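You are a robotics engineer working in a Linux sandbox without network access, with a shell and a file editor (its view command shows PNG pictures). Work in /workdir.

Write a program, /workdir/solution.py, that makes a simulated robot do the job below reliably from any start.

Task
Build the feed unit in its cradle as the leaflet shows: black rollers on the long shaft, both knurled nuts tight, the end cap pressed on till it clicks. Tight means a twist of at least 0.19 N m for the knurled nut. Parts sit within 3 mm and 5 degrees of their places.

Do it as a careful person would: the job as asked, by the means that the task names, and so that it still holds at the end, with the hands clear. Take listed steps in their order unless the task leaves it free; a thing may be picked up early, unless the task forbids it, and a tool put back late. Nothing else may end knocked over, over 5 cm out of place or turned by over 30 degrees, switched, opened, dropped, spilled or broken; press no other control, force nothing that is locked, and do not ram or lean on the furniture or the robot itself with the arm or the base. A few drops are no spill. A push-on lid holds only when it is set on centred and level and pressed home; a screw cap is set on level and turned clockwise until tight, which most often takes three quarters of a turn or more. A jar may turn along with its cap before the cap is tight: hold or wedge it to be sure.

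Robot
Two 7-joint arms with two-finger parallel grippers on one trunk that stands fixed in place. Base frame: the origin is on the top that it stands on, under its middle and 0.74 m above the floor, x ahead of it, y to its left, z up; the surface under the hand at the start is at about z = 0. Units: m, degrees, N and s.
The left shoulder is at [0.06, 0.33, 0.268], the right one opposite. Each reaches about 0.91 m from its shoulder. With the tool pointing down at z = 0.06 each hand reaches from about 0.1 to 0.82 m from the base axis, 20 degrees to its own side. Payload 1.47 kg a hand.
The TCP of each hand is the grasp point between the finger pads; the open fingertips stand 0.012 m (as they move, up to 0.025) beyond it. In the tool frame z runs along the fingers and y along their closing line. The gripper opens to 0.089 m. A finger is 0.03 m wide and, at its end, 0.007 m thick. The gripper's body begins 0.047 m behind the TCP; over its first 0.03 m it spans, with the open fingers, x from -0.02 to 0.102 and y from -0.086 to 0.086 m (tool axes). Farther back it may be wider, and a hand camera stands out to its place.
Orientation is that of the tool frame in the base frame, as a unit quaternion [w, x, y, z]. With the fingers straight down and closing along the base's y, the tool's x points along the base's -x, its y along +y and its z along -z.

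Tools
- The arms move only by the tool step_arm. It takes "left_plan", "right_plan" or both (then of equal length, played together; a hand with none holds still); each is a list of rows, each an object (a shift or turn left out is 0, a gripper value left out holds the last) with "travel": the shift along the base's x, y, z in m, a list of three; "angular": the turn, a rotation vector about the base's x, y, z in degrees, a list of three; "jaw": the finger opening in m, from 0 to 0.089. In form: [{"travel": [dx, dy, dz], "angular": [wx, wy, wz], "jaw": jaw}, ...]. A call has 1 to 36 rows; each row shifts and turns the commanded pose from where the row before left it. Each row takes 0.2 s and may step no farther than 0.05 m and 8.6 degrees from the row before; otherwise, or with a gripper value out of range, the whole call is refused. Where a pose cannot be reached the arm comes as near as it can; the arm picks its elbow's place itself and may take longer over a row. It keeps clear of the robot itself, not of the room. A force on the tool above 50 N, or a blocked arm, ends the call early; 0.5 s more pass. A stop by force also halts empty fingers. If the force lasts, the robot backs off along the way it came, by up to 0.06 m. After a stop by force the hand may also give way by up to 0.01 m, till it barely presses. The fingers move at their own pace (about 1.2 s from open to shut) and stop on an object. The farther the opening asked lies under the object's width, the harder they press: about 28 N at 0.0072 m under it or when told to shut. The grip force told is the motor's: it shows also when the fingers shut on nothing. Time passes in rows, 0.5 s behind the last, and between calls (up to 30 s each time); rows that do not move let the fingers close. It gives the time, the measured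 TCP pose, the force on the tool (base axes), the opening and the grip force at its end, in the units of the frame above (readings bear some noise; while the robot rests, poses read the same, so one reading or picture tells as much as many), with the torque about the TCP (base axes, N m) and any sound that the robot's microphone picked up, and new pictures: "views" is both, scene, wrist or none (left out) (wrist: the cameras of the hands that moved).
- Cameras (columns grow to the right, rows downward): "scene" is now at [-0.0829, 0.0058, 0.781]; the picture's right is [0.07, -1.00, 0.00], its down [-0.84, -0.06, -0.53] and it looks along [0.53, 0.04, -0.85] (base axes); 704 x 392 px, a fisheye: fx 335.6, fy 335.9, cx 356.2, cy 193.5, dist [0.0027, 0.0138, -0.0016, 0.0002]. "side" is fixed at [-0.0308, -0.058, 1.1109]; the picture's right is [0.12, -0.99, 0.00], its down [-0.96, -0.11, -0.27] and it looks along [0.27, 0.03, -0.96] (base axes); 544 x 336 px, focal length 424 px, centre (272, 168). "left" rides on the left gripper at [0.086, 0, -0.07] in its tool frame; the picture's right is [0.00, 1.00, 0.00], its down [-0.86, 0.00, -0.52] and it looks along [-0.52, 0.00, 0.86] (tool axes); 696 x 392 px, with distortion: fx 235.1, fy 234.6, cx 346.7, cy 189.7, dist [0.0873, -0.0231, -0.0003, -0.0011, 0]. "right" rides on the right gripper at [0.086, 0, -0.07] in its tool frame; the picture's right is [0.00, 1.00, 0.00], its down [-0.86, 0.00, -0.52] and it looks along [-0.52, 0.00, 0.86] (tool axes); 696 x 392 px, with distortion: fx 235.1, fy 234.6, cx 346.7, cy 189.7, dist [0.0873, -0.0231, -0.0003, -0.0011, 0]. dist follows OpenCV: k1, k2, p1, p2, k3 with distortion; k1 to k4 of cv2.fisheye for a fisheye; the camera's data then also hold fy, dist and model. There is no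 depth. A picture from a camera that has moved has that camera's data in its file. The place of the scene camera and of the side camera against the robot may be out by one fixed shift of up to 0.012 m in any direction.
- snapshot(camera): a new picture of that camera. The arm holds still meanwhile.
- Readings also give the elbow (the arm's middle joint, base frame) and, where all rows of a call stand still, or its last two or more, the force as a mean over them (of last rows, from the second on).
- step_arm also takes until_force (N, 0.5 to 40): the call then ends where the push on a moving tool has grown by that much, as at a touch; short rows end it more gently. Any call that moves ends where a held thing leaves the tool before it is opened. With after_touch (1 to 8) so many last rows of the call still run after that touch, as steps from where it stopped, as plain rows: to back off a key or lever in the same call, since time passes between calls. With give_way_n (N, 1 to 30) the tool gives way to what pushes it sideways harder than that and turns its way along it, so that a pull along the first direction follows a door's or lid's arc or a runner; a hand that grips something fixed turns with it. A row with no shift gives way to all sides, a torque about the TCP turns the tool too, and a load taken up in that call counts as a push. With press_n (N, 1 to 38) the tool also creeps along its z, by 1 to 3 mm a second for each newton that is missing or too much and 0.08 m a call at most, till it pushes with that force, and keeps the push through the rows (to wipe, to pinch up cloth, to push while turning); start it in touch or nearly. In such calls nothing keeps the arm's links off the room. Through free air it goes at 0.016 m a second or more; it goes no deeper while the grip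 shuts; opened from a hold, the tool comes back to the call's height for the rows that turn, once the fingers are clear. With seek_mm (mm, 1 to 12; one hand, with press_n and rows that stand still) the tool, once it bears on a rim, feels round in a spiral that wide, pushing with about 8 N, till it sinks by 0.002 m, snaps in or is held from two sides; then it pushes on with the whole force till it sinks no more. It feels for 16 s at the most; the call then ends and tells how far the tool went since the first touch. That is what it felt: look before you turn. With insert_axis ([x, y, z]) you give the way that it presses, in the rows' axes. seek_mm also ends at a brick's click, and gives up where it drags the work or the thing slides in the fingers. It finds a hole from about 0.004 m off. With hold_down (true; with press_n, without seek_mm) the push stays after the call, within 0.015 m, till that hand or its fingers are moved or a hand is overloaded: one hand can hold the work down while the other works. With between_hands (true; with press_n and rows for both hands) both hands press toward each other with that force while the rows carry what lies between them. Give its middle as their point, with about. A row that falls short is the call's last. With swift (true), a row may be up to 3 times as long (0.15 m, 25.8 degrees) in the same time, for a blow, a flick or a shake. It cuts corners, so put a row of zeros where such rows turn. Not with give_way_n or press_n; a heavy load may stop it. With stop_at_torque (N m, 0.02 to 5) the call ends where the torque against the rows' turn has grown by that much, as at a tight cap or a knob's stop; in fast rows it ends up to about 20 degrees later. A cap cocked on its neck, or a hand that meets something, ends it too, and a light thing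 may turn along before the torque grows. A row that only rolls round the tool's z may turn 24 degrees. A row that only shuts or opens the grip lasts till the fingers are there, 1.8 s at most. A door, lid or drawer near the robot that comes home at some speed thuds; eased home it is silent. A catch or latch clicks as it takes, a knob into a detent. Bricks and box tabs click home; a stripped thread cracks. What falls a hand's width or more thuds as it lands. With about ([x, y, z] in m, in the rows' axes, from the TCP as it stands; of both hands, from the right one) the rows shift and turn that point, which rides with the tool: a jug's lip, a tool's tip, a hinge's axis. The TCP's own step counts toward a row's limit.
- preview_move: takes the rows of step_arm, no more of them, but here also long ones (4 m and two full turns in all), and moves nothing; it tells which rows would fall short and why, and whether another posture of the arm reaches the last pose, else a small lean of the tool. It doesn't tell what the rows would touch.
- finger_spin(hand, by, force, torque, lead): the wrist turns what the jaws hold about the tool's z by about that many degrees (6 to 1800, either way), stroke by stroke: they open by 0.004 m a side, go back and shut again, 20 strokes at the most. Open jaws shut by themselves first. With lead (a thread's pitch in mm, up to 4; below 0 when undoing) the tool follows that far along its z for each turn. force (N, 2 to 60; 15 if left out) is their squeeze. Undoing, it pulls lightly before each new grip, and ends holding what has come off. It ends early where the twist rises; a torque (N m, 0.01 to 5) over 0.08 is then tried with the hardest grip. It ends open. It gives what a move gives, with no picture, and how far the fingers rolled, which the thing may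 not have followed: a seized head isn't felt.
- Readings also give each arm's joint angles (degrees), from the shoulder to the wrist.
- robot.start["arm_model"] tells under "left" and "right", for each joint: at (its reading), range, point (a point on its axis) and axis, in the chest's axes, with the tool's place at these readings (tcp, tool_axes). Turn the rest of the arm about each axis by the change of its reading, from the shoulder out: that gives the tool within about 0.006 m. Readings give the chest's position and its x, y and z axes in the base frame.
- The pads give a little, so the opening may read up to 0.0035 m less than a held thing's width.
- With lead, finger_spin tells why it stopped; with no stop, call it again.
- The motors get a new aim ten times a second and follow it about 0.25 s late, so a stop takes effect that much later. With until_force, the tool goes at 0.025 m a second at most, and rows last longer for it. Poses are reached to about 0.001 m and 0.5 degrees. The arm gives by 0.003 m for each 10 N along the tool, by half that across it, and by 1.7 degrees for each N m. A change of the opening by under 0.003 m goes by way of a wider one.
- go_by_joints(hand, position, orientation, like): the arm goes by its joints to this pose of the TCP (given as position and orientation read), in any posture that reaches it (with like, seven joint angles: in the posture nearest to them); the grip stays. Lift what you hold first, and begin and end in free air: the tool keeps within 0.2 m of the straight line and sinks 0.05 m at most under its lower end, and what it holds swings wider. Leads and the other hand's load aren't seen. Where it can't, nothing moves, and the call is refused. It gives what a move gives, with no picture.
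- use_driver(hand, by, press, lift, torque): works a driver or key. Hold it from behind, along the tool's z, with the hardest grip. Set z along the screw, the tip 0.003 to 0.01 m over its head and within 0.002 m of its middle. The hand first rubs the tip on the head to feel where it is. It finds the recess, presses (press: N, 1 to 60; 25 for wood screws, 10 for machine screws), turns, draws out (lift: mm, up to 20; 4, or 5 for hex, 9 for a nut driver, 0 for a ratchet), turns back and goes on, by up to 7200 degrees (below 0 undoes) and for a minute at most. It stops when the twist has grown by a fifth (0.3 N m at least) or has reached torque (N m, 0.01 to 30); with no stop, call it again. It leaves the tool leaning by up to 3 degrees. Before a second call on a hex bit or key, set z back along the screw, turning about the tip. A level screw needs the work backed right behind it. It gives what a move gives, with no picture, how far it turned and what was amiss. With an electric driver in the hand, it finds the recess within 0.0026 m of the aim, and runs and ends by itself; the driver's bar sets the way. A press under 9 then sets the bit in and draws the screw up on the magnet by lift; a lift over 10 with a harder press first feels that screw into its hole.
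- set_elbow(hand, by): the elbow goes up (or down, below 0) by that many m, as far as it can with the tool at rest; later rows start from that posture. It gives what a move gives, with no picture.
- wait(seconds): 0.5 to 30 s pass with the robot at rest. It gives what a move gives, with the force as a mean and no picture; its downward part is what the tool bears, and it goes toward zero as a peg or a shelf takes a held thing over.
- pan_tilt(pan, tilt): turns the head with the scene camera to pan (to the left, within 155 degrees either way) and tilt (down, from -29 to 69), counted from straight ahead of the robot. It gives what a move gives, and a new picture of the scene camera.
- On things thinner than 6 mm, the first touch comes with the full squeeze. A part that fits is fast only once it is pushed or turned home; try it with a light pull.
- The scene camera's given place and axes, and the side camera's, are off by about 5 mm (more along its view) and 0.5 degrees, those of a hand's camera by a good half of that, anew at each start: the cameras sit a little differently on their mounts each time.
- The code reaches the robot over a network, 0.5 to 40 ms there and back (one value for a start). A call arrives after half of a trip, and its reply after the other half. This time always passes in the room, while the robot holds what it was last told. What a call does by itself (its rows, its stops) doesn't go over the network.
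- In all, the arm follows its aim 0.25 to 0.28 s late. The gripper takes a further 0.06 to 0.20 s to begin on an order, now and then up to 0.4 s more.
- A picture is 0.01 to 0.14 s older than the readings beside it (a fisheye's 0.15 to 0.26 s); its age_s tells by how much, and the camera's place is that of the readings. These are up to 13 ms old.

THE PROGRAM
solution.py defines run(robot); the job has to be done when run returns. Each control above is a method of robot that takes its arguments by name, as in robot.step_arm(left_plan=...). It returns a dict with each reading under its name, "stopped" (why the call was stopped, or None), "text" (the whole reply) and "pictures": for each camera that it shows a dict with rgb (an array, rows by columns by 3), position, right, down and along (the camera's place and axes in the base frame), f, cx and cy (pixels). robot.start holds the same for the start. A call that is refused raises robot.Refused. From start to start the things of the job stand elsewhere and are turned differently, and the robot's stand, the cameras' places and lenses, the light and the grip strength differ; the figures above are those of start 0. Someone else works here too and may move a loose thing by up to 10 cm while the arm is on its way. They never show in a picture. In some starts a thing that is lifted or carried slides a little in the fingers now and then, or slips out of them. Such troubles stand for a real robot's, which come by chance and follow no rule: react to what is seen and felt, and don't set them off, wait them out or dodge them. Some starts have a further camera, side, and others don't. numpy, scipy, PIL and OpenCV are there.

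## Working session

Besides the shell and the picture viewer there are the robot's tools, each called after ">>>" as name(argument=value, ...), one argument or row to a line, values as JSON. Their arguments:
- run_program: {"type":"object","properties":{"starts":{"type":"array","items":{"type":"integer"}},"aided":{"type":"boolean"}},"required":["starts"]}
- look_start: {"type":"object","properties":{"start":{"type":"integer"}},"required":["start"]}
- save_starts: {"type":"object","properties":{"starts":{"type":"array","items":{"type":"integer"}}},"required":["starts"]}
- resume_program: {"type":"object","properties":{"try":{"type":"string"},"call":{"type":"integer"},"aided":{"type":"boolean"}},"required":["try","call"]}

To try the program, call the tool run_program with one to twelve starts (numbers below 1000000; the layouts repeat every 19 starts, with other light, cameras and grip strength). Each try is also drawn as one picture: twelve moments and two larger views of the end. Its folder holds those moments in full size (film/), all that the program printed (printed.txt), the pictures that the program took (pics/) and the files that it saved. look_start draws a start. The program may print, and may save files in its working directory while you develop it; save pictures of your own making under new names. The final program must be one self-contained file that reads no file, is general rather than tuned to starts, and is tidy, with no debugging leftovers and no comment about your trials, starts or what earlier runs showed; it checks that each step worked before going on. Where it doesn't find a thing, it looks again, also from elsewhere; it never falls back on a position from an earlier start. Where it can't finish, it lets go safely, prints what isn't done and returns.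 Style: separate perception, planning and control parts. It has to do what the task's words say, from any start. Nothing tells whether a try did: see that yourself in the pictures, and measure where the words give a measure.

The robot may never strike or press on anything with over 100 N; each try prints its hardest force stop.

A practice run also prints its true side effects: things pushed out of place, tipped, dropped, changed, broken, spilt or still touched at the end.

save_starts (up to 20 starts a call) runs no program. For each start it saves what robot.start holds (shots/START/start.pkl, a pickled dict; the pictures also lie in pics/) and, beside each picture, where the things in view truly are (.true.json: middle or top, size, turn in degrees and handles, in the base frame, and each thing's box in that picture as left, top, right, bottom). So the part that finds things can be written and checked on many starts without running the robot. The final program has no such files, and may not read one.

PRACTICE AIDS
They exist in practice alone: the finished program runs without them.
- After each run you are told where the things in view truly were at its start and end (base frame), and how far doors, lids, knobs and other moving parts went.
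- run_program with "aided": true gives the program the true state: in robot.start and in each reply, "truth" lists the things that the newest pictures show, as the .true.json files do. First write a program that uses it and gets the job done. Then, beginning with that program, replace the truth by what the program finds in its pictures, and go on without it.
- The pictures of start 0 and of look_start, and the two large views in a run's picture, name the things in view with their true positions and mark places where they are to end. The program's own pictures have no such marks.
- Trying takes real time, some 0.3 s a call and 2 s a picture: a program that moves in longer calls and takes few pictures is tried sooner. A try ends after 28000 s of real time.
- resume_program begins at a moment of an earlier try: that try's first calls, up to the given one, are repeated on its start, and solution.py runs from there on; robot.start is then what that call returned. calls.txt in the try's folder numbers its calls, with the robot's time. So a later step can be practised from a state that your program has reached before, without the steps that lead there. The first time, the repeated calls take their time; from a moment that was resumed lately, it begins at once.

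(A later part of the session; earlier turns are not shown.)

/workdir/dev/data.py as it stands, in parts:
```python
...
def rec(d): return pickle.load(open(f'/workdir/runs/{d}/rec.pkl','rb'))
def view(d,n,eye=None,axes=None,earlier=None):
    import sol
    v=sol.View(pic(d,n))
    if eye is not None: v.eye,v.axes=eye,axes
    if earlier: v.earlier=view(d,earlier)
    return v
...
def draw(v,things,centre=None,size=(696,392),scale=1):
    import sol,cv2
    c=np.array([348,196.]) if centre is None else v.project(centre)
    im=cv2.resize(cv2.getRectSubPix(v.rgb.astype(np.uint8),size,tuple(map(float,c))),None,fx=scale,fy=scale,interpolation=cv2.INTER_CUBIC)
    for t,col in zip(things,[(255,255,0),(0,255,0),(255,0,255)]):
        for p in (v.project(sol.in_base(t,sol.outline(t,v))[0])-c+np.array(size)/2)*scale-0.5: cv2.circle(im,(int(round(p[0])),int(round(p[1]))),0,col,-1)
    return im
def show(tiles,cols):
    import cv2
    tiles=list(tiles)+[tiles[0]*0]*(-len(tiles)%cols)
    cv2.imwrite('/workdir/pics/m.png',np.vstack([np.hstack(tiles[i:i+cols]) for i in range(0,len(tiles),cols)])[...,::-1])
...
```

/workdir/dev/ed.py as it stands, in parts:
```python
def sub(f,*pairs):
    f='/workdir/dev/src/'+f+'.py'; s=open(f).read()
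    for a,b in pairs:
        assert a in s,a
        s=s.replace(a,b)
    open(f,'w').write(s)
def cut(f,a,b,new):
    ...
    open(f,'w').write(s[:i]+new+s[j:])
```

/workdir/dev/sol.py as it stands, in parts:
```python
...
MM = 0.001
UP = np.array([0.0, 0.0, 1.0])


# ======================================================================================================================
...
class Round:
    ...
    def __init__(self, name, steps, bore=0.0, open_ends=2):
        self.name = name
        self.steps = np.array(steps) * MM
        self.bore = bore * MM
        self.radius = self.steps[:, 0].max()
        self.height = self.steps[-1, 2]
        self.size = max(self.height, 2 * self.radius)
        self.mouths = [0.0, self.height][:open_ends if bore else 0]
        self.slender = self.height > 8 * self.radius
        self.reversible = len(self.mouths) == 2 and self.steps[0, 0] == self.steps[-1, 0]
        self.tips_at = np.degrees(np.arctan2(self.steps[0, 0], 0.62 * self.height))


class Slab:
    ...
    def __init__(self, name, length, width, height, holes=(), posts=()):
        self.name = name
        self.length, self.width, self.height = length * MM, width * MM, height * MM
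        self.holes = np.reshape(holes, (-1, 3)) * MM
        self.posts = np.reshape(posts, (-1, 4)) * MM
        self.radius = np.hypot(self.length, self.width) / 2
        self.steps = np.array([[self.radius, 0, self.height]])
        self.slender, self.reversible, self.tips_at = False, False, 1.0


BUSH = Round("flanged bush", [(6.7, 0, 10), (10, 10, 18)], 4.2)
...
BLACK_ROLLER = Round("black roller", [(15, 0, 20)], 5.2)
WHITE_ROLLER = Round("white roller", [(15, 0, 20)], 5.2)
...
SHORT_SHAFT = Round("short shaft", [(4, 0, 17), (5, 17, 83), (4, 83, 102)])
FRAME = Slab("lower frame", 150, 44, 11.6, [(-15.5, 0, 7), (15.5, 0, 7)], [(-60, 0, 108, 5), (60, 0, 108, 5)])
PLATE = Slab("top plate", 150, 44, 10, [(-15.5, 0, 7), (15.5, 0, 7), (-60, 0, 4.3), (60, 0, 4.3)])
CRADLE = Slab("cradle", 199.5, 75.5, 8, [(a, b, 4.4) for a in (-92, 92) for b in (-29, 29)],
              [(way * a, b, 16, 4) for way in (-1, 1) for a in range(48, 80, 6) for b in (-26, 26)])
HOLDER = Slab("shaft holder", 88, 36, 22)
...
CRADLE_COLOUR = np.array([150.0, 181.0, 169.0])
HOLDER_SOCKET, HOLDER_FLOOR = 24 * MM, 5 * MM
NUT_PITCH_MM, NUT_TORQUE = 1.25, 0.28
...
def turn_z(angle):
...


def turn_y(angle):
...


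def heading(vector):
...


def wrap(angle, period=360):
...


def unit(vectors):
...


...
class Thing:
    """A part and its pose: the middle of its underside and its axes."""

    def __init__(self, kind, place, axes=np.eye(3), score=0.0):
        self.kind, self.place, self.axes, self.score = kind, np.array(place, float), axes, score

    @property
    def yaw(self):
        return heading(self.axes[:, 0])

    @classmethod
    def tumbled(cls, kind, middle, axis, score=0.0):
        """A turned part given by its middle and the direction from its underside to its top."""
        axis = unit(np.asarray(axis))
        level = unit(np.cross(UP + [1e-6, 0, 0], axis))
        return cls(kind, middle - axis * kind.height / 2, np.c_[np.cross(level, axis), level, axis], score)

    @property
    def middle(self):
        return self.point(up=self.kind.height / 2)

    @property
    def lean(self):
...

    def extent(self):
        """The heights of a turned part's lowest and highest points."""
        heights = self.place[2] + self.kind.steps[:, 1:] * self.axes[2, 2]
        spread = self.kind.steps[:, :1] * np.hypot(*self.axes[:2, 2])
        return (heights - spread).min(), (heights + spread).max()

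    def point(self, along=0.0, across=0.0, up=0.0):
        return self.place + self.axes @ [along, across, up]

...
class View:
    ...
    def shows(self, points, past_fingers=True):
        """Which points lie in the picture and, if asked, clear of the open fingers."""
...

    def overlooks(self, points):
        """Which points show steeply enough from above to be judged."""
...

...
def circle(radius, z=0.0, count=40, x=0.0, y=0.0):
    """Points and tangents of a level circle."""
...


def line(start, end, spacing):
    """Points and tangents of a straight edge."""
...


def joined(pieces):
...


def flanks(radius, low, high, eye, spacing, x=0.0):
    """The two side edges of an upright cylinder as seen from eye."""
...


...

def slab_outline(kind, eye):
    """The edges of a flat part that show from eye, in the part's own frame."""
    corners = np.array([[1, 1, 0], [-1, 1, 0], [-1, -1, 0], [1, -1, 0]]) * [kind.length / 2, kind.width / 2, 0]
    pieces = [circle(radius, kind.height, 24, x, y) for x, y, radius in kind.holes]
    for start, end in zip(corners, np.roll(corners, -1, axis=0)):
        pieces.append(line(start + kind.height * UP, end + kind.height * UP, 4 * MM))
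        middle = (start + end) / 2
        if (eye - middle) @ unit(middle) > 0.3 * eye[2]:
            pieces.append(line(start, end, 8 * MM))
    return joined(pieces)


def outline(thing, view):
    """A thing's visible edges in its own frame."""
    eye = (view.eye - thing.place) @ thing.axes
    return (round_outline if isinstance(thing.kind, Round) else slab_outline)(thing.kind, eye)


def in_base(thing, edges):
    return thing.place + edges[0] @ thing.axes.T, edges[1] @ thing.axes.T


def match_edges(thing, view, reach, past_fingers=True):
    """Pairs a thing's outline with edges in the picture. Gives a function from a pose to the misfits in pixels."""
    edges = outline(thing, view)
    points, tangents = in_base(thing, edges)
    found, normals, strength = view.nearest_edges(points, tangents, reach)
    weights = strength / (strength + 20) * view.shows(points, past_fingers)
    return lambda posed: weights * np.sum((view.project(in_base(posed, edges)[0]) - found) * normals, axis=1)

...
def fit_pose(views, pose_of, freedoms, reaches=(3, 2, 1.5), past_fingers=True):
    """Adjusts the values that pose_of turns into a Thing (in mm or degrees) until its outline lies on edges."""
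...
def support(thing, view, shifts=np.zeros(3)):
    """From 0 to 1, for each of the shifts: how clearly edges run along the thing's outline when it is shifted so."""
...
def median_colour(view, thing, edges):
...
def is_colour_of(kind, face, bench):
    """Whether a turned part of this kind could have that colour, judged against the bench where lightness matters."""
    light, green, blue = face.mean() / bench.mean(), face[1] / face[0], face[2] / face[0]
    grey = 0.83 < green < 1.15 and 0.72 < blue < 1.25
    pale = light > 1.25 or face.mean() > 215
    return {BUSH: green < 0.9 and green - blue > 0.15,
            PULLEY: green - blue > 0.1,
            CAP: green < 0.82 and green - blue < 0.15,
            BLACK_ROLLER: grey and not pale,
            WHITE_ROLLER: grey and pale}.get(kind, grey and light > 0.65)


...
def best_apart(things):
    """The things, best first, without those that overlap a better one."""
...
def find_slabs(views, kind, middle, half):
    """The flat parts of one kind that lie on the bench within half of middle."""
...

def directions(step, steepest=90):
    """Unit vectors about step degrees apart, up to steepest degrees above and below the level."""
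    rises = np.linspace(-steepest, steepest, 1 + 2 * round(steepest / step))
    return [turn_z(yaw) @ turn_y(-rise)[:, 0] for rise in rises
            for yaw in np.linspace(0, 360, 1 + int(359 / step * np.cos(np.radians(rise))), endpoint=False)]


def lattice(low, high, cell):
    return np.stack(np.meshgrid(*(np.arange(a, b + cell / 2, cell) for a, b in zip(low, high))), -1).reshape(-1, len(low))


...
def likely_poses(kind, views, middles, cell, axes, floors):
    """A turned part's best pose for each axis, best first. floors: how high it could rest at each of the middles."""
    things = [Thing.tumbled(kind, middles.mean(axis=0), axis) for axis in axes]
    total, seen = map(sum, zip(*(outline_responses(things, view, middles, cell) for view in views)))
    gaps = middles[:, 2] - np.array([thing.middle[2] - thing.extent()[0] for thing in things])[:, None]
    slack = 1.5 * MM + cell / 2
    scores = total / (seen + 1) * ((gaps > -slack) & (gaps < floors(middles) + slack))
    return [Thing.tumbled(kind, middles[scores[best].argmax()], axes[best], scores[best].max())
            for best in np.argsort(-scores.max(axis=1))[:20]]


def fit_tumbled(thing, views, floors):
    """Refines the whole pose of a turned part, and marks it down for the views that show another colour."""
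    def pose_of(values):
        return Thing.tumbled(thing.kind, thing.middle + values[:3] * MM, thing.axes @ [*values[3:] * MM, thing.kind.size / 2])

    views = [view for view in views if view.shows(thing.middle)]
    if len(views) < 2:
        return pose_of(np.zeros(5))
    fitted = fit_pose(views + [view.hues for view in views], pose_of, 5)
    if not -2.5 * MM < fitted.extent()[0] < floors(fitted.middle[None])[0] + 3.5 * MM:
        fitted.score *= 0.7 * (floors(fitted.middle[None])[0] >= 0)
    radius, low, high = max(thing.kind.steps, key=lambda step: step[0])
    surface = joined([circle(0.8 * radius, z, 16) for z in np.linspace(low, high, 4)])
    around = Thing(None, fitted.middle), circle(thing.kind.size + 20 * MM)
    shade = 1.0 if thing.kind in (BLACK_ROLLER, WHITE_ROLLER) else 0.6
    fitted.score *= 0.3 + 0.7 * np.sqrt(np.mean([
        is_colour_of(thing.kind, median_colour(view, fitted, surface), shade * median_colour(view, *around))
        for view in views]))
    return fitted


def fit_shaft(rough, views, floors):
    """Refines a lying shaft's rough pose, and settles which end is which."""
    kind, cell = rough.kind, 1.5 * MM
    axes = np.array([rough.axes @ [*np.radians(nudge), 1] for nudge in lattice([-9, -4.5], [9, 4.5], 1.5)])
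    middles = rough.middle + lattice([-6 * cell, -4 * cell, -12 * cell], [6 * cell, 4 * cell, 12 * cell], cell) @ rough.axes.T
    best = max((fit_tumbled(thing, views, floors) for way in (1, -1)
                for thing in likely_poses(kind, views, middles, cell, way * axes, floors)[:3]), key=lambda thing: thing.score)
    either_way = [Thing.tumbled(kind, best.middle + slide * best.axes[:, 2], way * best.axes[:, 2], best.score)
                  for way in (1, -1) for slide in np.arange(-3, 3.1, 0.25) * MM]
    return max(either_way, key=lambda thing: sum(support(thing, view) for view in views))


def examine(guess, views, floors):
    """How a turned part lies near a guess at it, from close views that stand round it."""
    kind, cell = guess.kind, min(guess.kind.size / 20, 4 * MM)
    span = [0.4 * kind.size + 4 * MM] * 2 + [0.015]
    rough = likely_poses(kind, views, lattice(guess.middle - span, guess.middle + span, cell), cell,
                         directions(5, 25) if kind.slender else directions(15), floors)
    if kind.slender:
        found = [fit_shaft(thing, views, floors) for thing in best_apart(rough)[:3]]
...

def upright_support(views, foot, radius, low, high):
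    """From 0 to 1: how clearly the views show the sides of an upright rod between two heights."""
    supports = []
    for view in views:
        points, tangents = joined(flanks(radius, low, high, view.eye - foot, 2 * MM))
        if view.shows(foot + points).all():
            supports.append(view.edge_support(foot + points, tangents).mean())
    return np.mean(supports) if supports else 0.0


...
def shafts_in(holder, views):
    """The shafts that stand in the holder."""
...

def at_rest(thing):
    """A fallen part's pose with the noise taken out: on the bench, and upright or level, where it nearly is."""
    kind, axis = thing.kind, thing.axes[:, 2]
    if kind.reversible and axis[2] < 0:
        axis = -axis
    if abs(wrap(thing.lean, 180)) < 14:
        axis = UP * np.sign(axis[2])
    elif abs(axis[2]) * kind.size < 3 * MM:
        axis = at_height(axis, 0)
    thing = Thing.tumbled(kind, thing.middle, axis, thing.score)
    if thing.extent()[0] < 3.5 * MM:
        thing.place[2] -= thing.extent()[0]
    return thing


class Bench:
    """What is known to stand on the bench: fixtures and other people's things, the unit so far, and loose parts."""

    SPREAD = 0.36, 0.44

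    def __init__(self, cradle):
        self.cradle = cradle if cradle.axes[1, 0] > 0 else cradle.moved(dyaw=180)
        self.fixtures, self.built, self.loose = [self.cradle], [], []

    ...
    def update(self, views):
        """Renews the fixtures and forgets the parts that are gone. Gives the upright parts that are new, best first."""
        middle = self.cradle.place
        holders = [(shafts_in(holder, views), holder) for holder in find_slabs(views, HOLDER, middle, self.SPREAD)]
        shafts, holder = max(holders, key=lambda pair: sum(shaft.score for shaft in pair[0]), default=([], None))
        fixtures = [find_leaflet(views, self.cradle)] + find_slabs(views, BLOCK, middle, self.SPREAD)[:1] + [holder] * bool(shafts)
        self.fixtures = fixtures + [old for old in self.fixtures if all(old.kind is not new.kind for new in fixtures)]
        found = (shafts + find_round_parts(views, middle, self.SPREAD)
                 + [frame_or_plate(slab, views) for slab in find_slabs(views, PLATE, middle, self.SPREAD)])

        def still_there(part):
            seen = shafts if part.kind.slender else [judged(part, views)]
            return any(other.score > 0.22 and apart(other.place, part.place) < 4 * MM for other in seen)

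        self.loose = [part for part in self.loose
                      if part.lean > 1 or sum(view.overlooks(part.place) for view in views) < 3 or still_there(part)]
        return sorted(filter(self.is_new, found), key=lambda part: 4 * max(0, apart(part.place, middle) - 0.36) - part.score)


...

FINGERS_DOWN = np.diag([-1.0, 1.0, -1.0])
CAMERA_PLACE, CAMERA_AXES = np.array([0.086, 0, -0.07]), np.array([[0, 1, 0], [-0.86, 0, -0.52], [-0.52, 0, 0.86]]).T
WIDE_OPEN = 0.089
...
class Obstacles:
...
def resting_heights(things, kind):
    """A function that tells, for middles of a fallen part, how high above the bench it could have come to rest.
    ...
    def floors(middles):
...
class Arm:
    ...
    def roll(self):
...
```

```bash
cd /workdir/dev; cp -r src src_022; cat > /tmp/e1.py <<'E'
import sys; sys.path.insert(0,'/workdir/dev')
from ed import *
sub('a_head',
('''        self.size = max(self.height, 2 * self.radius)
''','''        self.size = max(self.height, 2 * self.radius)
        self.hull = np.array([(0, 0, z, radius) for radius, *ends in self.steps for z in ends])
'''),
('''        self.radius = np.hypot(self.length, self.width) / 2
        self.steps = np.array([[self.radius, 0, self.height]])
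        self.slender, self.reversible, self.tips_at = False, False, 1.0
''','''        self.size = np.hypot(self.length, self.width)
        self.radius = self.size / 2
        self.corners = np.array([[1, 1, 0], [-1, 1, 0], [-1, -1, 0], [1, -1, 0]]) * [self.length / 2, self.width / 2, 0]
        self.hull = np.r_[[(x, y, z, 0) for x, y, _ in self.corners for z in (0, self.height)], self.posts]
        self.slender, self.reversible, self.tips_at = False, not posts, 38.0
'''),
('[(-60, 0, 108, 5), (60, 0, 108, 5)]','[(-60, 0, 108, 6), (60, 0, 108, 6)]'),
('HOLDER_SOCKET, HOLDER_FLOOR = 24 * MM, 5 * MM','HOLDER_SOCKET, HOLDER_FLOOR, POST_SHOULDER = 24 * MM, 5 * MM, 87 * MM'),
('UP = np.array([0.0, 0.0, 1.0])\n','UP = np.array([0.0, 0.0, 1.0])\nUPSIDE_DOWN = np.diag([-1.0, 1.0, -1.0])\n'))
cut('b_see','    @classmethod\n    def tumbled','    @property\n    def middle','''    @classmethod
    def centred(cls, kind, middle, axes, score=0.0):
        return cls(kind, middle - axes[:, 2] * kind.height / 2, axes, score)

''')
cut('b_see','    def extent','    def point','''    def extent(self):
        """The heights of the lowest and the highest point."""
        heights = self.place[2] + self.kind.hull[:, :3] @ self.axes[2]
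        spread = self.kind.hull[:, 3] * np.hypot(*self.axes[:2, 2])
        return (heights - spread).min(), (heights + spread).max()

''')
cut('b_see','def slab_outline','def in_base','''def slab_outline(kind, eye):
    """The edges of a flat part that show from eye, in the part's own frame."""
    near, far = (kind.height, 0.0) if eye[2] > 0 else (0.0, kind.height)
    pieces = [circle(radius, near, 24, x, y) for x, y, radius in kind.holes]
    for start, end in zip(kind.corners, np.roll(kind.corners, -1, axis=0)):
        pieces.append(line(start + near * UP, end + near * UP, 4 * MM))
        middle = (start + end) / 2
        if (eye - middle) @ unit(middle) > 0.3 * abs(eye[2]):
            pieces.append(line(start + far * UP, end + far * UP, 8 * MM))
    return joined(pieces)


def post_outline(eye):
    """The sides of the lower frame's posts as far as its base does not hide them from eye."""
    points, tangents = joined([edge for along, _, _, radius in FRAME.posts
                               for edge in flanks(radius, FRAME.height, POST_SHOULDER, eye, 4 * MM, along)])
    crossings = points + (eye - points) * points[:, 2:] / np.maximum(points[:, 2:] - eye[2], 1e-6)
    visible = (eye[2] > 0) | np.any(abs(crossings[:, :2]) > FRAME.corners[0, :2], axis=1)
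    return points[visible], tangents[visible]


def outline(thing, view):
    """A thing's visible edges in its own frame."""
    eye = (view.eye - thing.place) @ thing.axes
    edges = (round_outline if isinstance(thing.kind, Round) else slab_outline)(thing.kind, eye)
    return joined([edges, post_outline(eye)]) if thing.kind is FRAME and thing.lean > 3 else edges


''')
cut('b_see','def directions','def lattice','''def attitudes(yaws, pitches, rolls=(0,)):
    """Sets of axes for all combinations of the angles."""
    return list(Rotation.from_euler("ZYX", list(itertools.product(yaws, pitches, rolls)), degrees=True).as_matrix())


def directions(step, steepest=90):
    """Sets of axes whose third ones are about step degrees apart, up to steepest degrees above and below the level."""
    rises = np.linspace(-steepest, steepest, 1 + 2 * round(steepest / step))
    return [turn_z(yaw) @ turn_y(90 - rise) for rise in rises
            for yaw in np.linspace(0, 360, 1 + int(359 / step * np.cos(np.radians(rise))), endpoint=False)]


''')
sub('b_see',
('''"""A turned part's best pose for each axis, best first. floors: how high it could rest at each of the middles."""
    things = [Thing.tumbled(kind, middles.mean(axis=0), axis) for axis in axes]''',
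'''"""A part's best pose for each set of axes, best first. floors: how high it could rest at each of the middles."""
    things = [Thing.centred(kind, middles.mean(axis=0), attitude) for attitude in axes]'''),
('return [Thing.tumbled(kind, middles[scores','return [Thing.centred(kind, middles[scores'),
('''    """Whether a turned part of this kind could have that colour,''','''    """Whether a part of this kind could have that colour,'''),
('''    return {BUSH: green < 0.9 and green - blue > 0.15,
''','''    return {FRAME: green > 1.25, PLATE: green > 1.25,
            BUSH: green < 0.9 and green - blue > 0.15,
'''),
('''        holders = [(shafts_in(holder, views), holder) for holder in find_slabs(views, HOLDER, middle, self.SPREAD)]
''','''        holders = find_slabs(views, HOLDER, middle, self.SPREAD) + [old for old in self.fixtures if old.kind is HOLDER]
        holders = [(shafts_in(holder, views), holder) for holder in holders]
'''))
cut('b_see','def fit_tumbled','def upright_support','''def fit_tumbled(thing, views, floors):
    """Refines a part's whole pose, and marks it down for the views that show another colour."""
    def pose_of(values):
        turn = Rotation.from_rotvec(np.r_[values[3:], 0][:3] * 2 * MM / kind.size).as_matrix()
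        return Thing.centred(kind, thing.middle + values[:3] * MM, thing.axes @ turn)

    kind, views = thing.kind, [view for view in views if view.shows(thing.middle)]
    if len(views) < 2:
        return pose_of(np.zeros(5))
    fitted = fit_pose(views + [view.hues for view in views], pose_of, 5 if isinstance(kind, Round) else 6)
    if not -2.5 * MM < fitted.extent()[0] < floors(fitted.middle[None])[0] + 3.5 * MM:
        fitted.score *= 0.7 * (floors(fitted.middle[None])[0] >= 0)
    radius, low, high = max(kind.steps, key=lambda step: step[0]) if isinstance(kind, Round) else (kind.width / 2, 0, kind.height)
    surface = joined([circle(0.8 * radius, z, 16) for z in np.linspace(low, high, 4)])
    around = Thing(None, fitted.middle), circle(kind.size + 20 * MM)
    shade = 1.0 if kind in (BLACK_ROLLER, WHITE_ROLLER) else 0.6
    fitted.score *= 0.3 + 0.7 * np.sqrt(np.mean([
        is_colour_of(kind, median_colour(view, fitted, surface), shade * median_colour(view, *around)) for view in views]))
    return fitted


def fit_shaft(rough, views, floors):
    """Refines a lying shaft's rough pose, and settles which end is which."""
    kind, cell = rough.kind, 1.5 * MM
    axes = rough.axes @ attitudes([0], np.arange(-9, 10, 1.5), np.arange(-4.5, 5, 1.5))
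    middles = rough.middle + lattice([-6 * cell, -4 * cell, -12 * cell], [6 * cell, 4 * cell, 12 * cell], cell) @ rough.axes.T
    best = max((fit_tumbled(thing, views, floors) for way in (axes, axes @ UPSIDE_DOWN)
                for thing in likely_poses(kind, views, middles, cell, way, floors)[:3]), key=lambda thing: thing.score)
    either_way = [Thing.centred(kind, best.middle + slide * best.axes[:, 2], way, best.score)
                  for way in (best.axes, best.axes @ UPSIDE_DOWN) for slide in np.arange(-3, 3.1, 0.25) * MM]
    return max(either_way, key=lambda thing: sum(support(thing, view) for view in views))


def examine(guess, views, floors):
    """How a part lies near a guess at it, from close views that stand round it."""
    kind, cell = guess.kind, min(guess.kind.size / 20, 4 * MM)
    span = [0.4 * kind.size + 4 * MM] * 2 + [0.015]
    axes = directions(5, 25) if kind.slender else directions(15)
    if isinstance(kind, Slab):
        span, axes = 0.032, attitudes(guess.yaw + np.arange(-8, 9, 4), range(-32, 33, 8), range(-120, 121, 20))
    rough = likely_poses(kind, views, lattice(guess.middle - span, guess.middle + span, cell), cell, axes, floors)
    if kind.slender:
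        found = [fit_shaft(thing, views, floors) for thing in best_apart(rough)[:3]]
    else:
        found = [fit_tumbled(thing, views, floors) for thing in [guess] + rough[:12]]
    return max(found, key=lambda thing: thing.score)


def find_tumbled(kind, views, middle, half, floors):
    """Guesses at where a part lies, any way up, within half of middle; the likeliest first."""
    tile, cell = 0.08, max(2 * MM, kind.size / 35)
    axes = directions(4, 0)[:45] if kind.slender else directions(20, 0) + directions(45)
    if isinstance(kind, Slab):
        axes = attitudes(range(0, 180, 5), [0], (0, 100, -100) if kind is FRAME else (0, 50, -50))
    found = []
    for x, y in lattice(np.subtract(middle[:2], half) + tile / 2, np.add(middle[:2], half), tile):
        low, high = np.array([x - tile / 2, y - tile / 2, 4 * MM]), np.array([x + tile / 2, y + tile / 2, 4 * MM])
        high[2] += floors(lattice(low, high, 0.01)).max(initial=0) + np.clip(kind.radius, 10 * MM, 35 * MM)
        over = sorted((view for view in views if view.overlooks(np.array([x, y, 0]))),
                      key=lambda view: np.linalg.norm(view.eye - [x, y, 0]))[:4]
        if len(over) > 1:
            for rough in best_apart(likely_poses(kind, over, lattice(low, high, cell), cell, axes, floors))[:3]:
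                if rough.score > 0.04:
                    found.append(fit_tumbled(rough, over, floors))
                    found[-1].score = np.sqrt(found[-1].score * rough.score)
    return best_apart(found)


''')
cut('b_see','def at_rest','class Bench','''def at_rest(thing):
    """A fallen part's pose with the noise taken out: on the bench, and upright or level, where it nearly is."""
    kind, axes, lean = thing.kind, thing.axes, thing.lean
    if kind.reversible and lean > 90:
        axes, lean = axes @ UPSIDE_DOWN, 180 - lean
    if isinstance(kind, Round):
        nearly = abs(wrap(lean, 180)) < 14 or abs(axes[2, 2]) * kind.size < 3 * MM
        axes = turn_z(heading(axes[:, 2])) @ turn_y(90 * round(lean / 90) if nearly else lean)
    elif np.ptp(kind.corners @ axes[2]) < 5 * MM:
        axes = turn_z(thing.yaw)
    thing = Thing.centred(kind, thing.middle, axes, thing.score)
    if thing.extent()[0] < 3.5 * MM:
        thing.place[2] -= thing.extent()[0]
    return thing


''')
sub('c_plan',('FINGERS_DOWN = np.diag([-1.0, 1.0, -1.0])\n',''),('FINGERS_DOWN','UPSIDE_DOWN'))
E
python /tmp/e1.py; grep -n "tumbled(kind, \|Thing.tumbled\|\.steps" src/c_plan.py src/d_act.py | cut -c1-140; sh build.sh
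cat > t_slab.py <<'E'
from sol import *
from data import *
import sys,time
np.set_printoptions(precision=1)
d='022_start50'; R=rec(d)
r=[r for r in R if r['who']=='tumb'][0]
V=[view(d,*v) for v in r['views']]; T=[thing(t) for t in r['things']]; cr=[t for t in T if t.kind is CRADLE][0]
print([t for t in r['truth'] if t['name']=='lower frame'][:1])
t0=time.time(); fl=resting_heights(T,FRAME); F=find_tumbled(FRAME,V,cr.place,Bench.SPREAD,fl); print(time.time()-t0)
for f in F[:4]: print(f.middle*1000,f.point(up=.054)*1000,'%.0f %.0f %.2f'%(f.yaw,f.lean,f.score))
tiles=[]
for n in (217,226,279):
    e=[r for r in R if r['who']=='exam' and r['n']==n][0]; W=[view(d,*v) for v in e['views']]
    t0=time.time(); f=examine(F[0],W,fl); print(n,f.middle*1000,f.point(up=.054)*1000,'%.0f %.0f %.2f'%(f.yaw,f.lean,f.score),time.time()-t0)
    tiles+=[draw(v,[f],f.middle,(400,320)) for v in W]
show(tiles,3)
E
OMP_NUM_THREADS=1 python t_slab.py
```

```text
src/c_plan.py:174:            for radius, low, high in kind.steps for z in np.linspace(low, high, 2 + int(lying * (high - low) / radius))]
src/c_plan.py:292:    width = 2 * kind.steps[-1, 0]
src/c_plan.py:308:    widest = kind.steps[kind.steps[:, 0] == kind.radius]
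src/d_act.py:249:                for guess in find_tumbled(kind, views, self.origin, bench.SPREAD, resting_heights(bench.things, kind))[:4]:
[{'name': 'lower frame', 'centre': [0.357, 0.128, 0.031], 'size': [0.15, 0.044, 0.108], 'yaw': -82.0, 'tilt': 80, 'foot_top_z': [0.0, 0.062]}]
80.12155604362488
[411.5 129.   24.5] [364.1 122.   19.3] 98 96 0.24
[402.2 207.7  20.6] [355.  201.2  13.3] 98 99 0.12
[426.3  15.   29.2] [378.8   9.8  22.6] 96 98 0.08
[348.8  62.   27.8] [343.1 108.7  17.2] 6 103 0.07
217 [404.2 134.7  23.5] [357.2 128.1  32. ] 98 80 0.42 4.752748250961304
226 [404.4 133.1  23.5] [357.4 126.4  32. ] 98 80 0.25 4.6817076206207275
279 [411.5 129.   24.5] [364.1 122.   19.3] 98 96 0.00 2.6313424110412598
```

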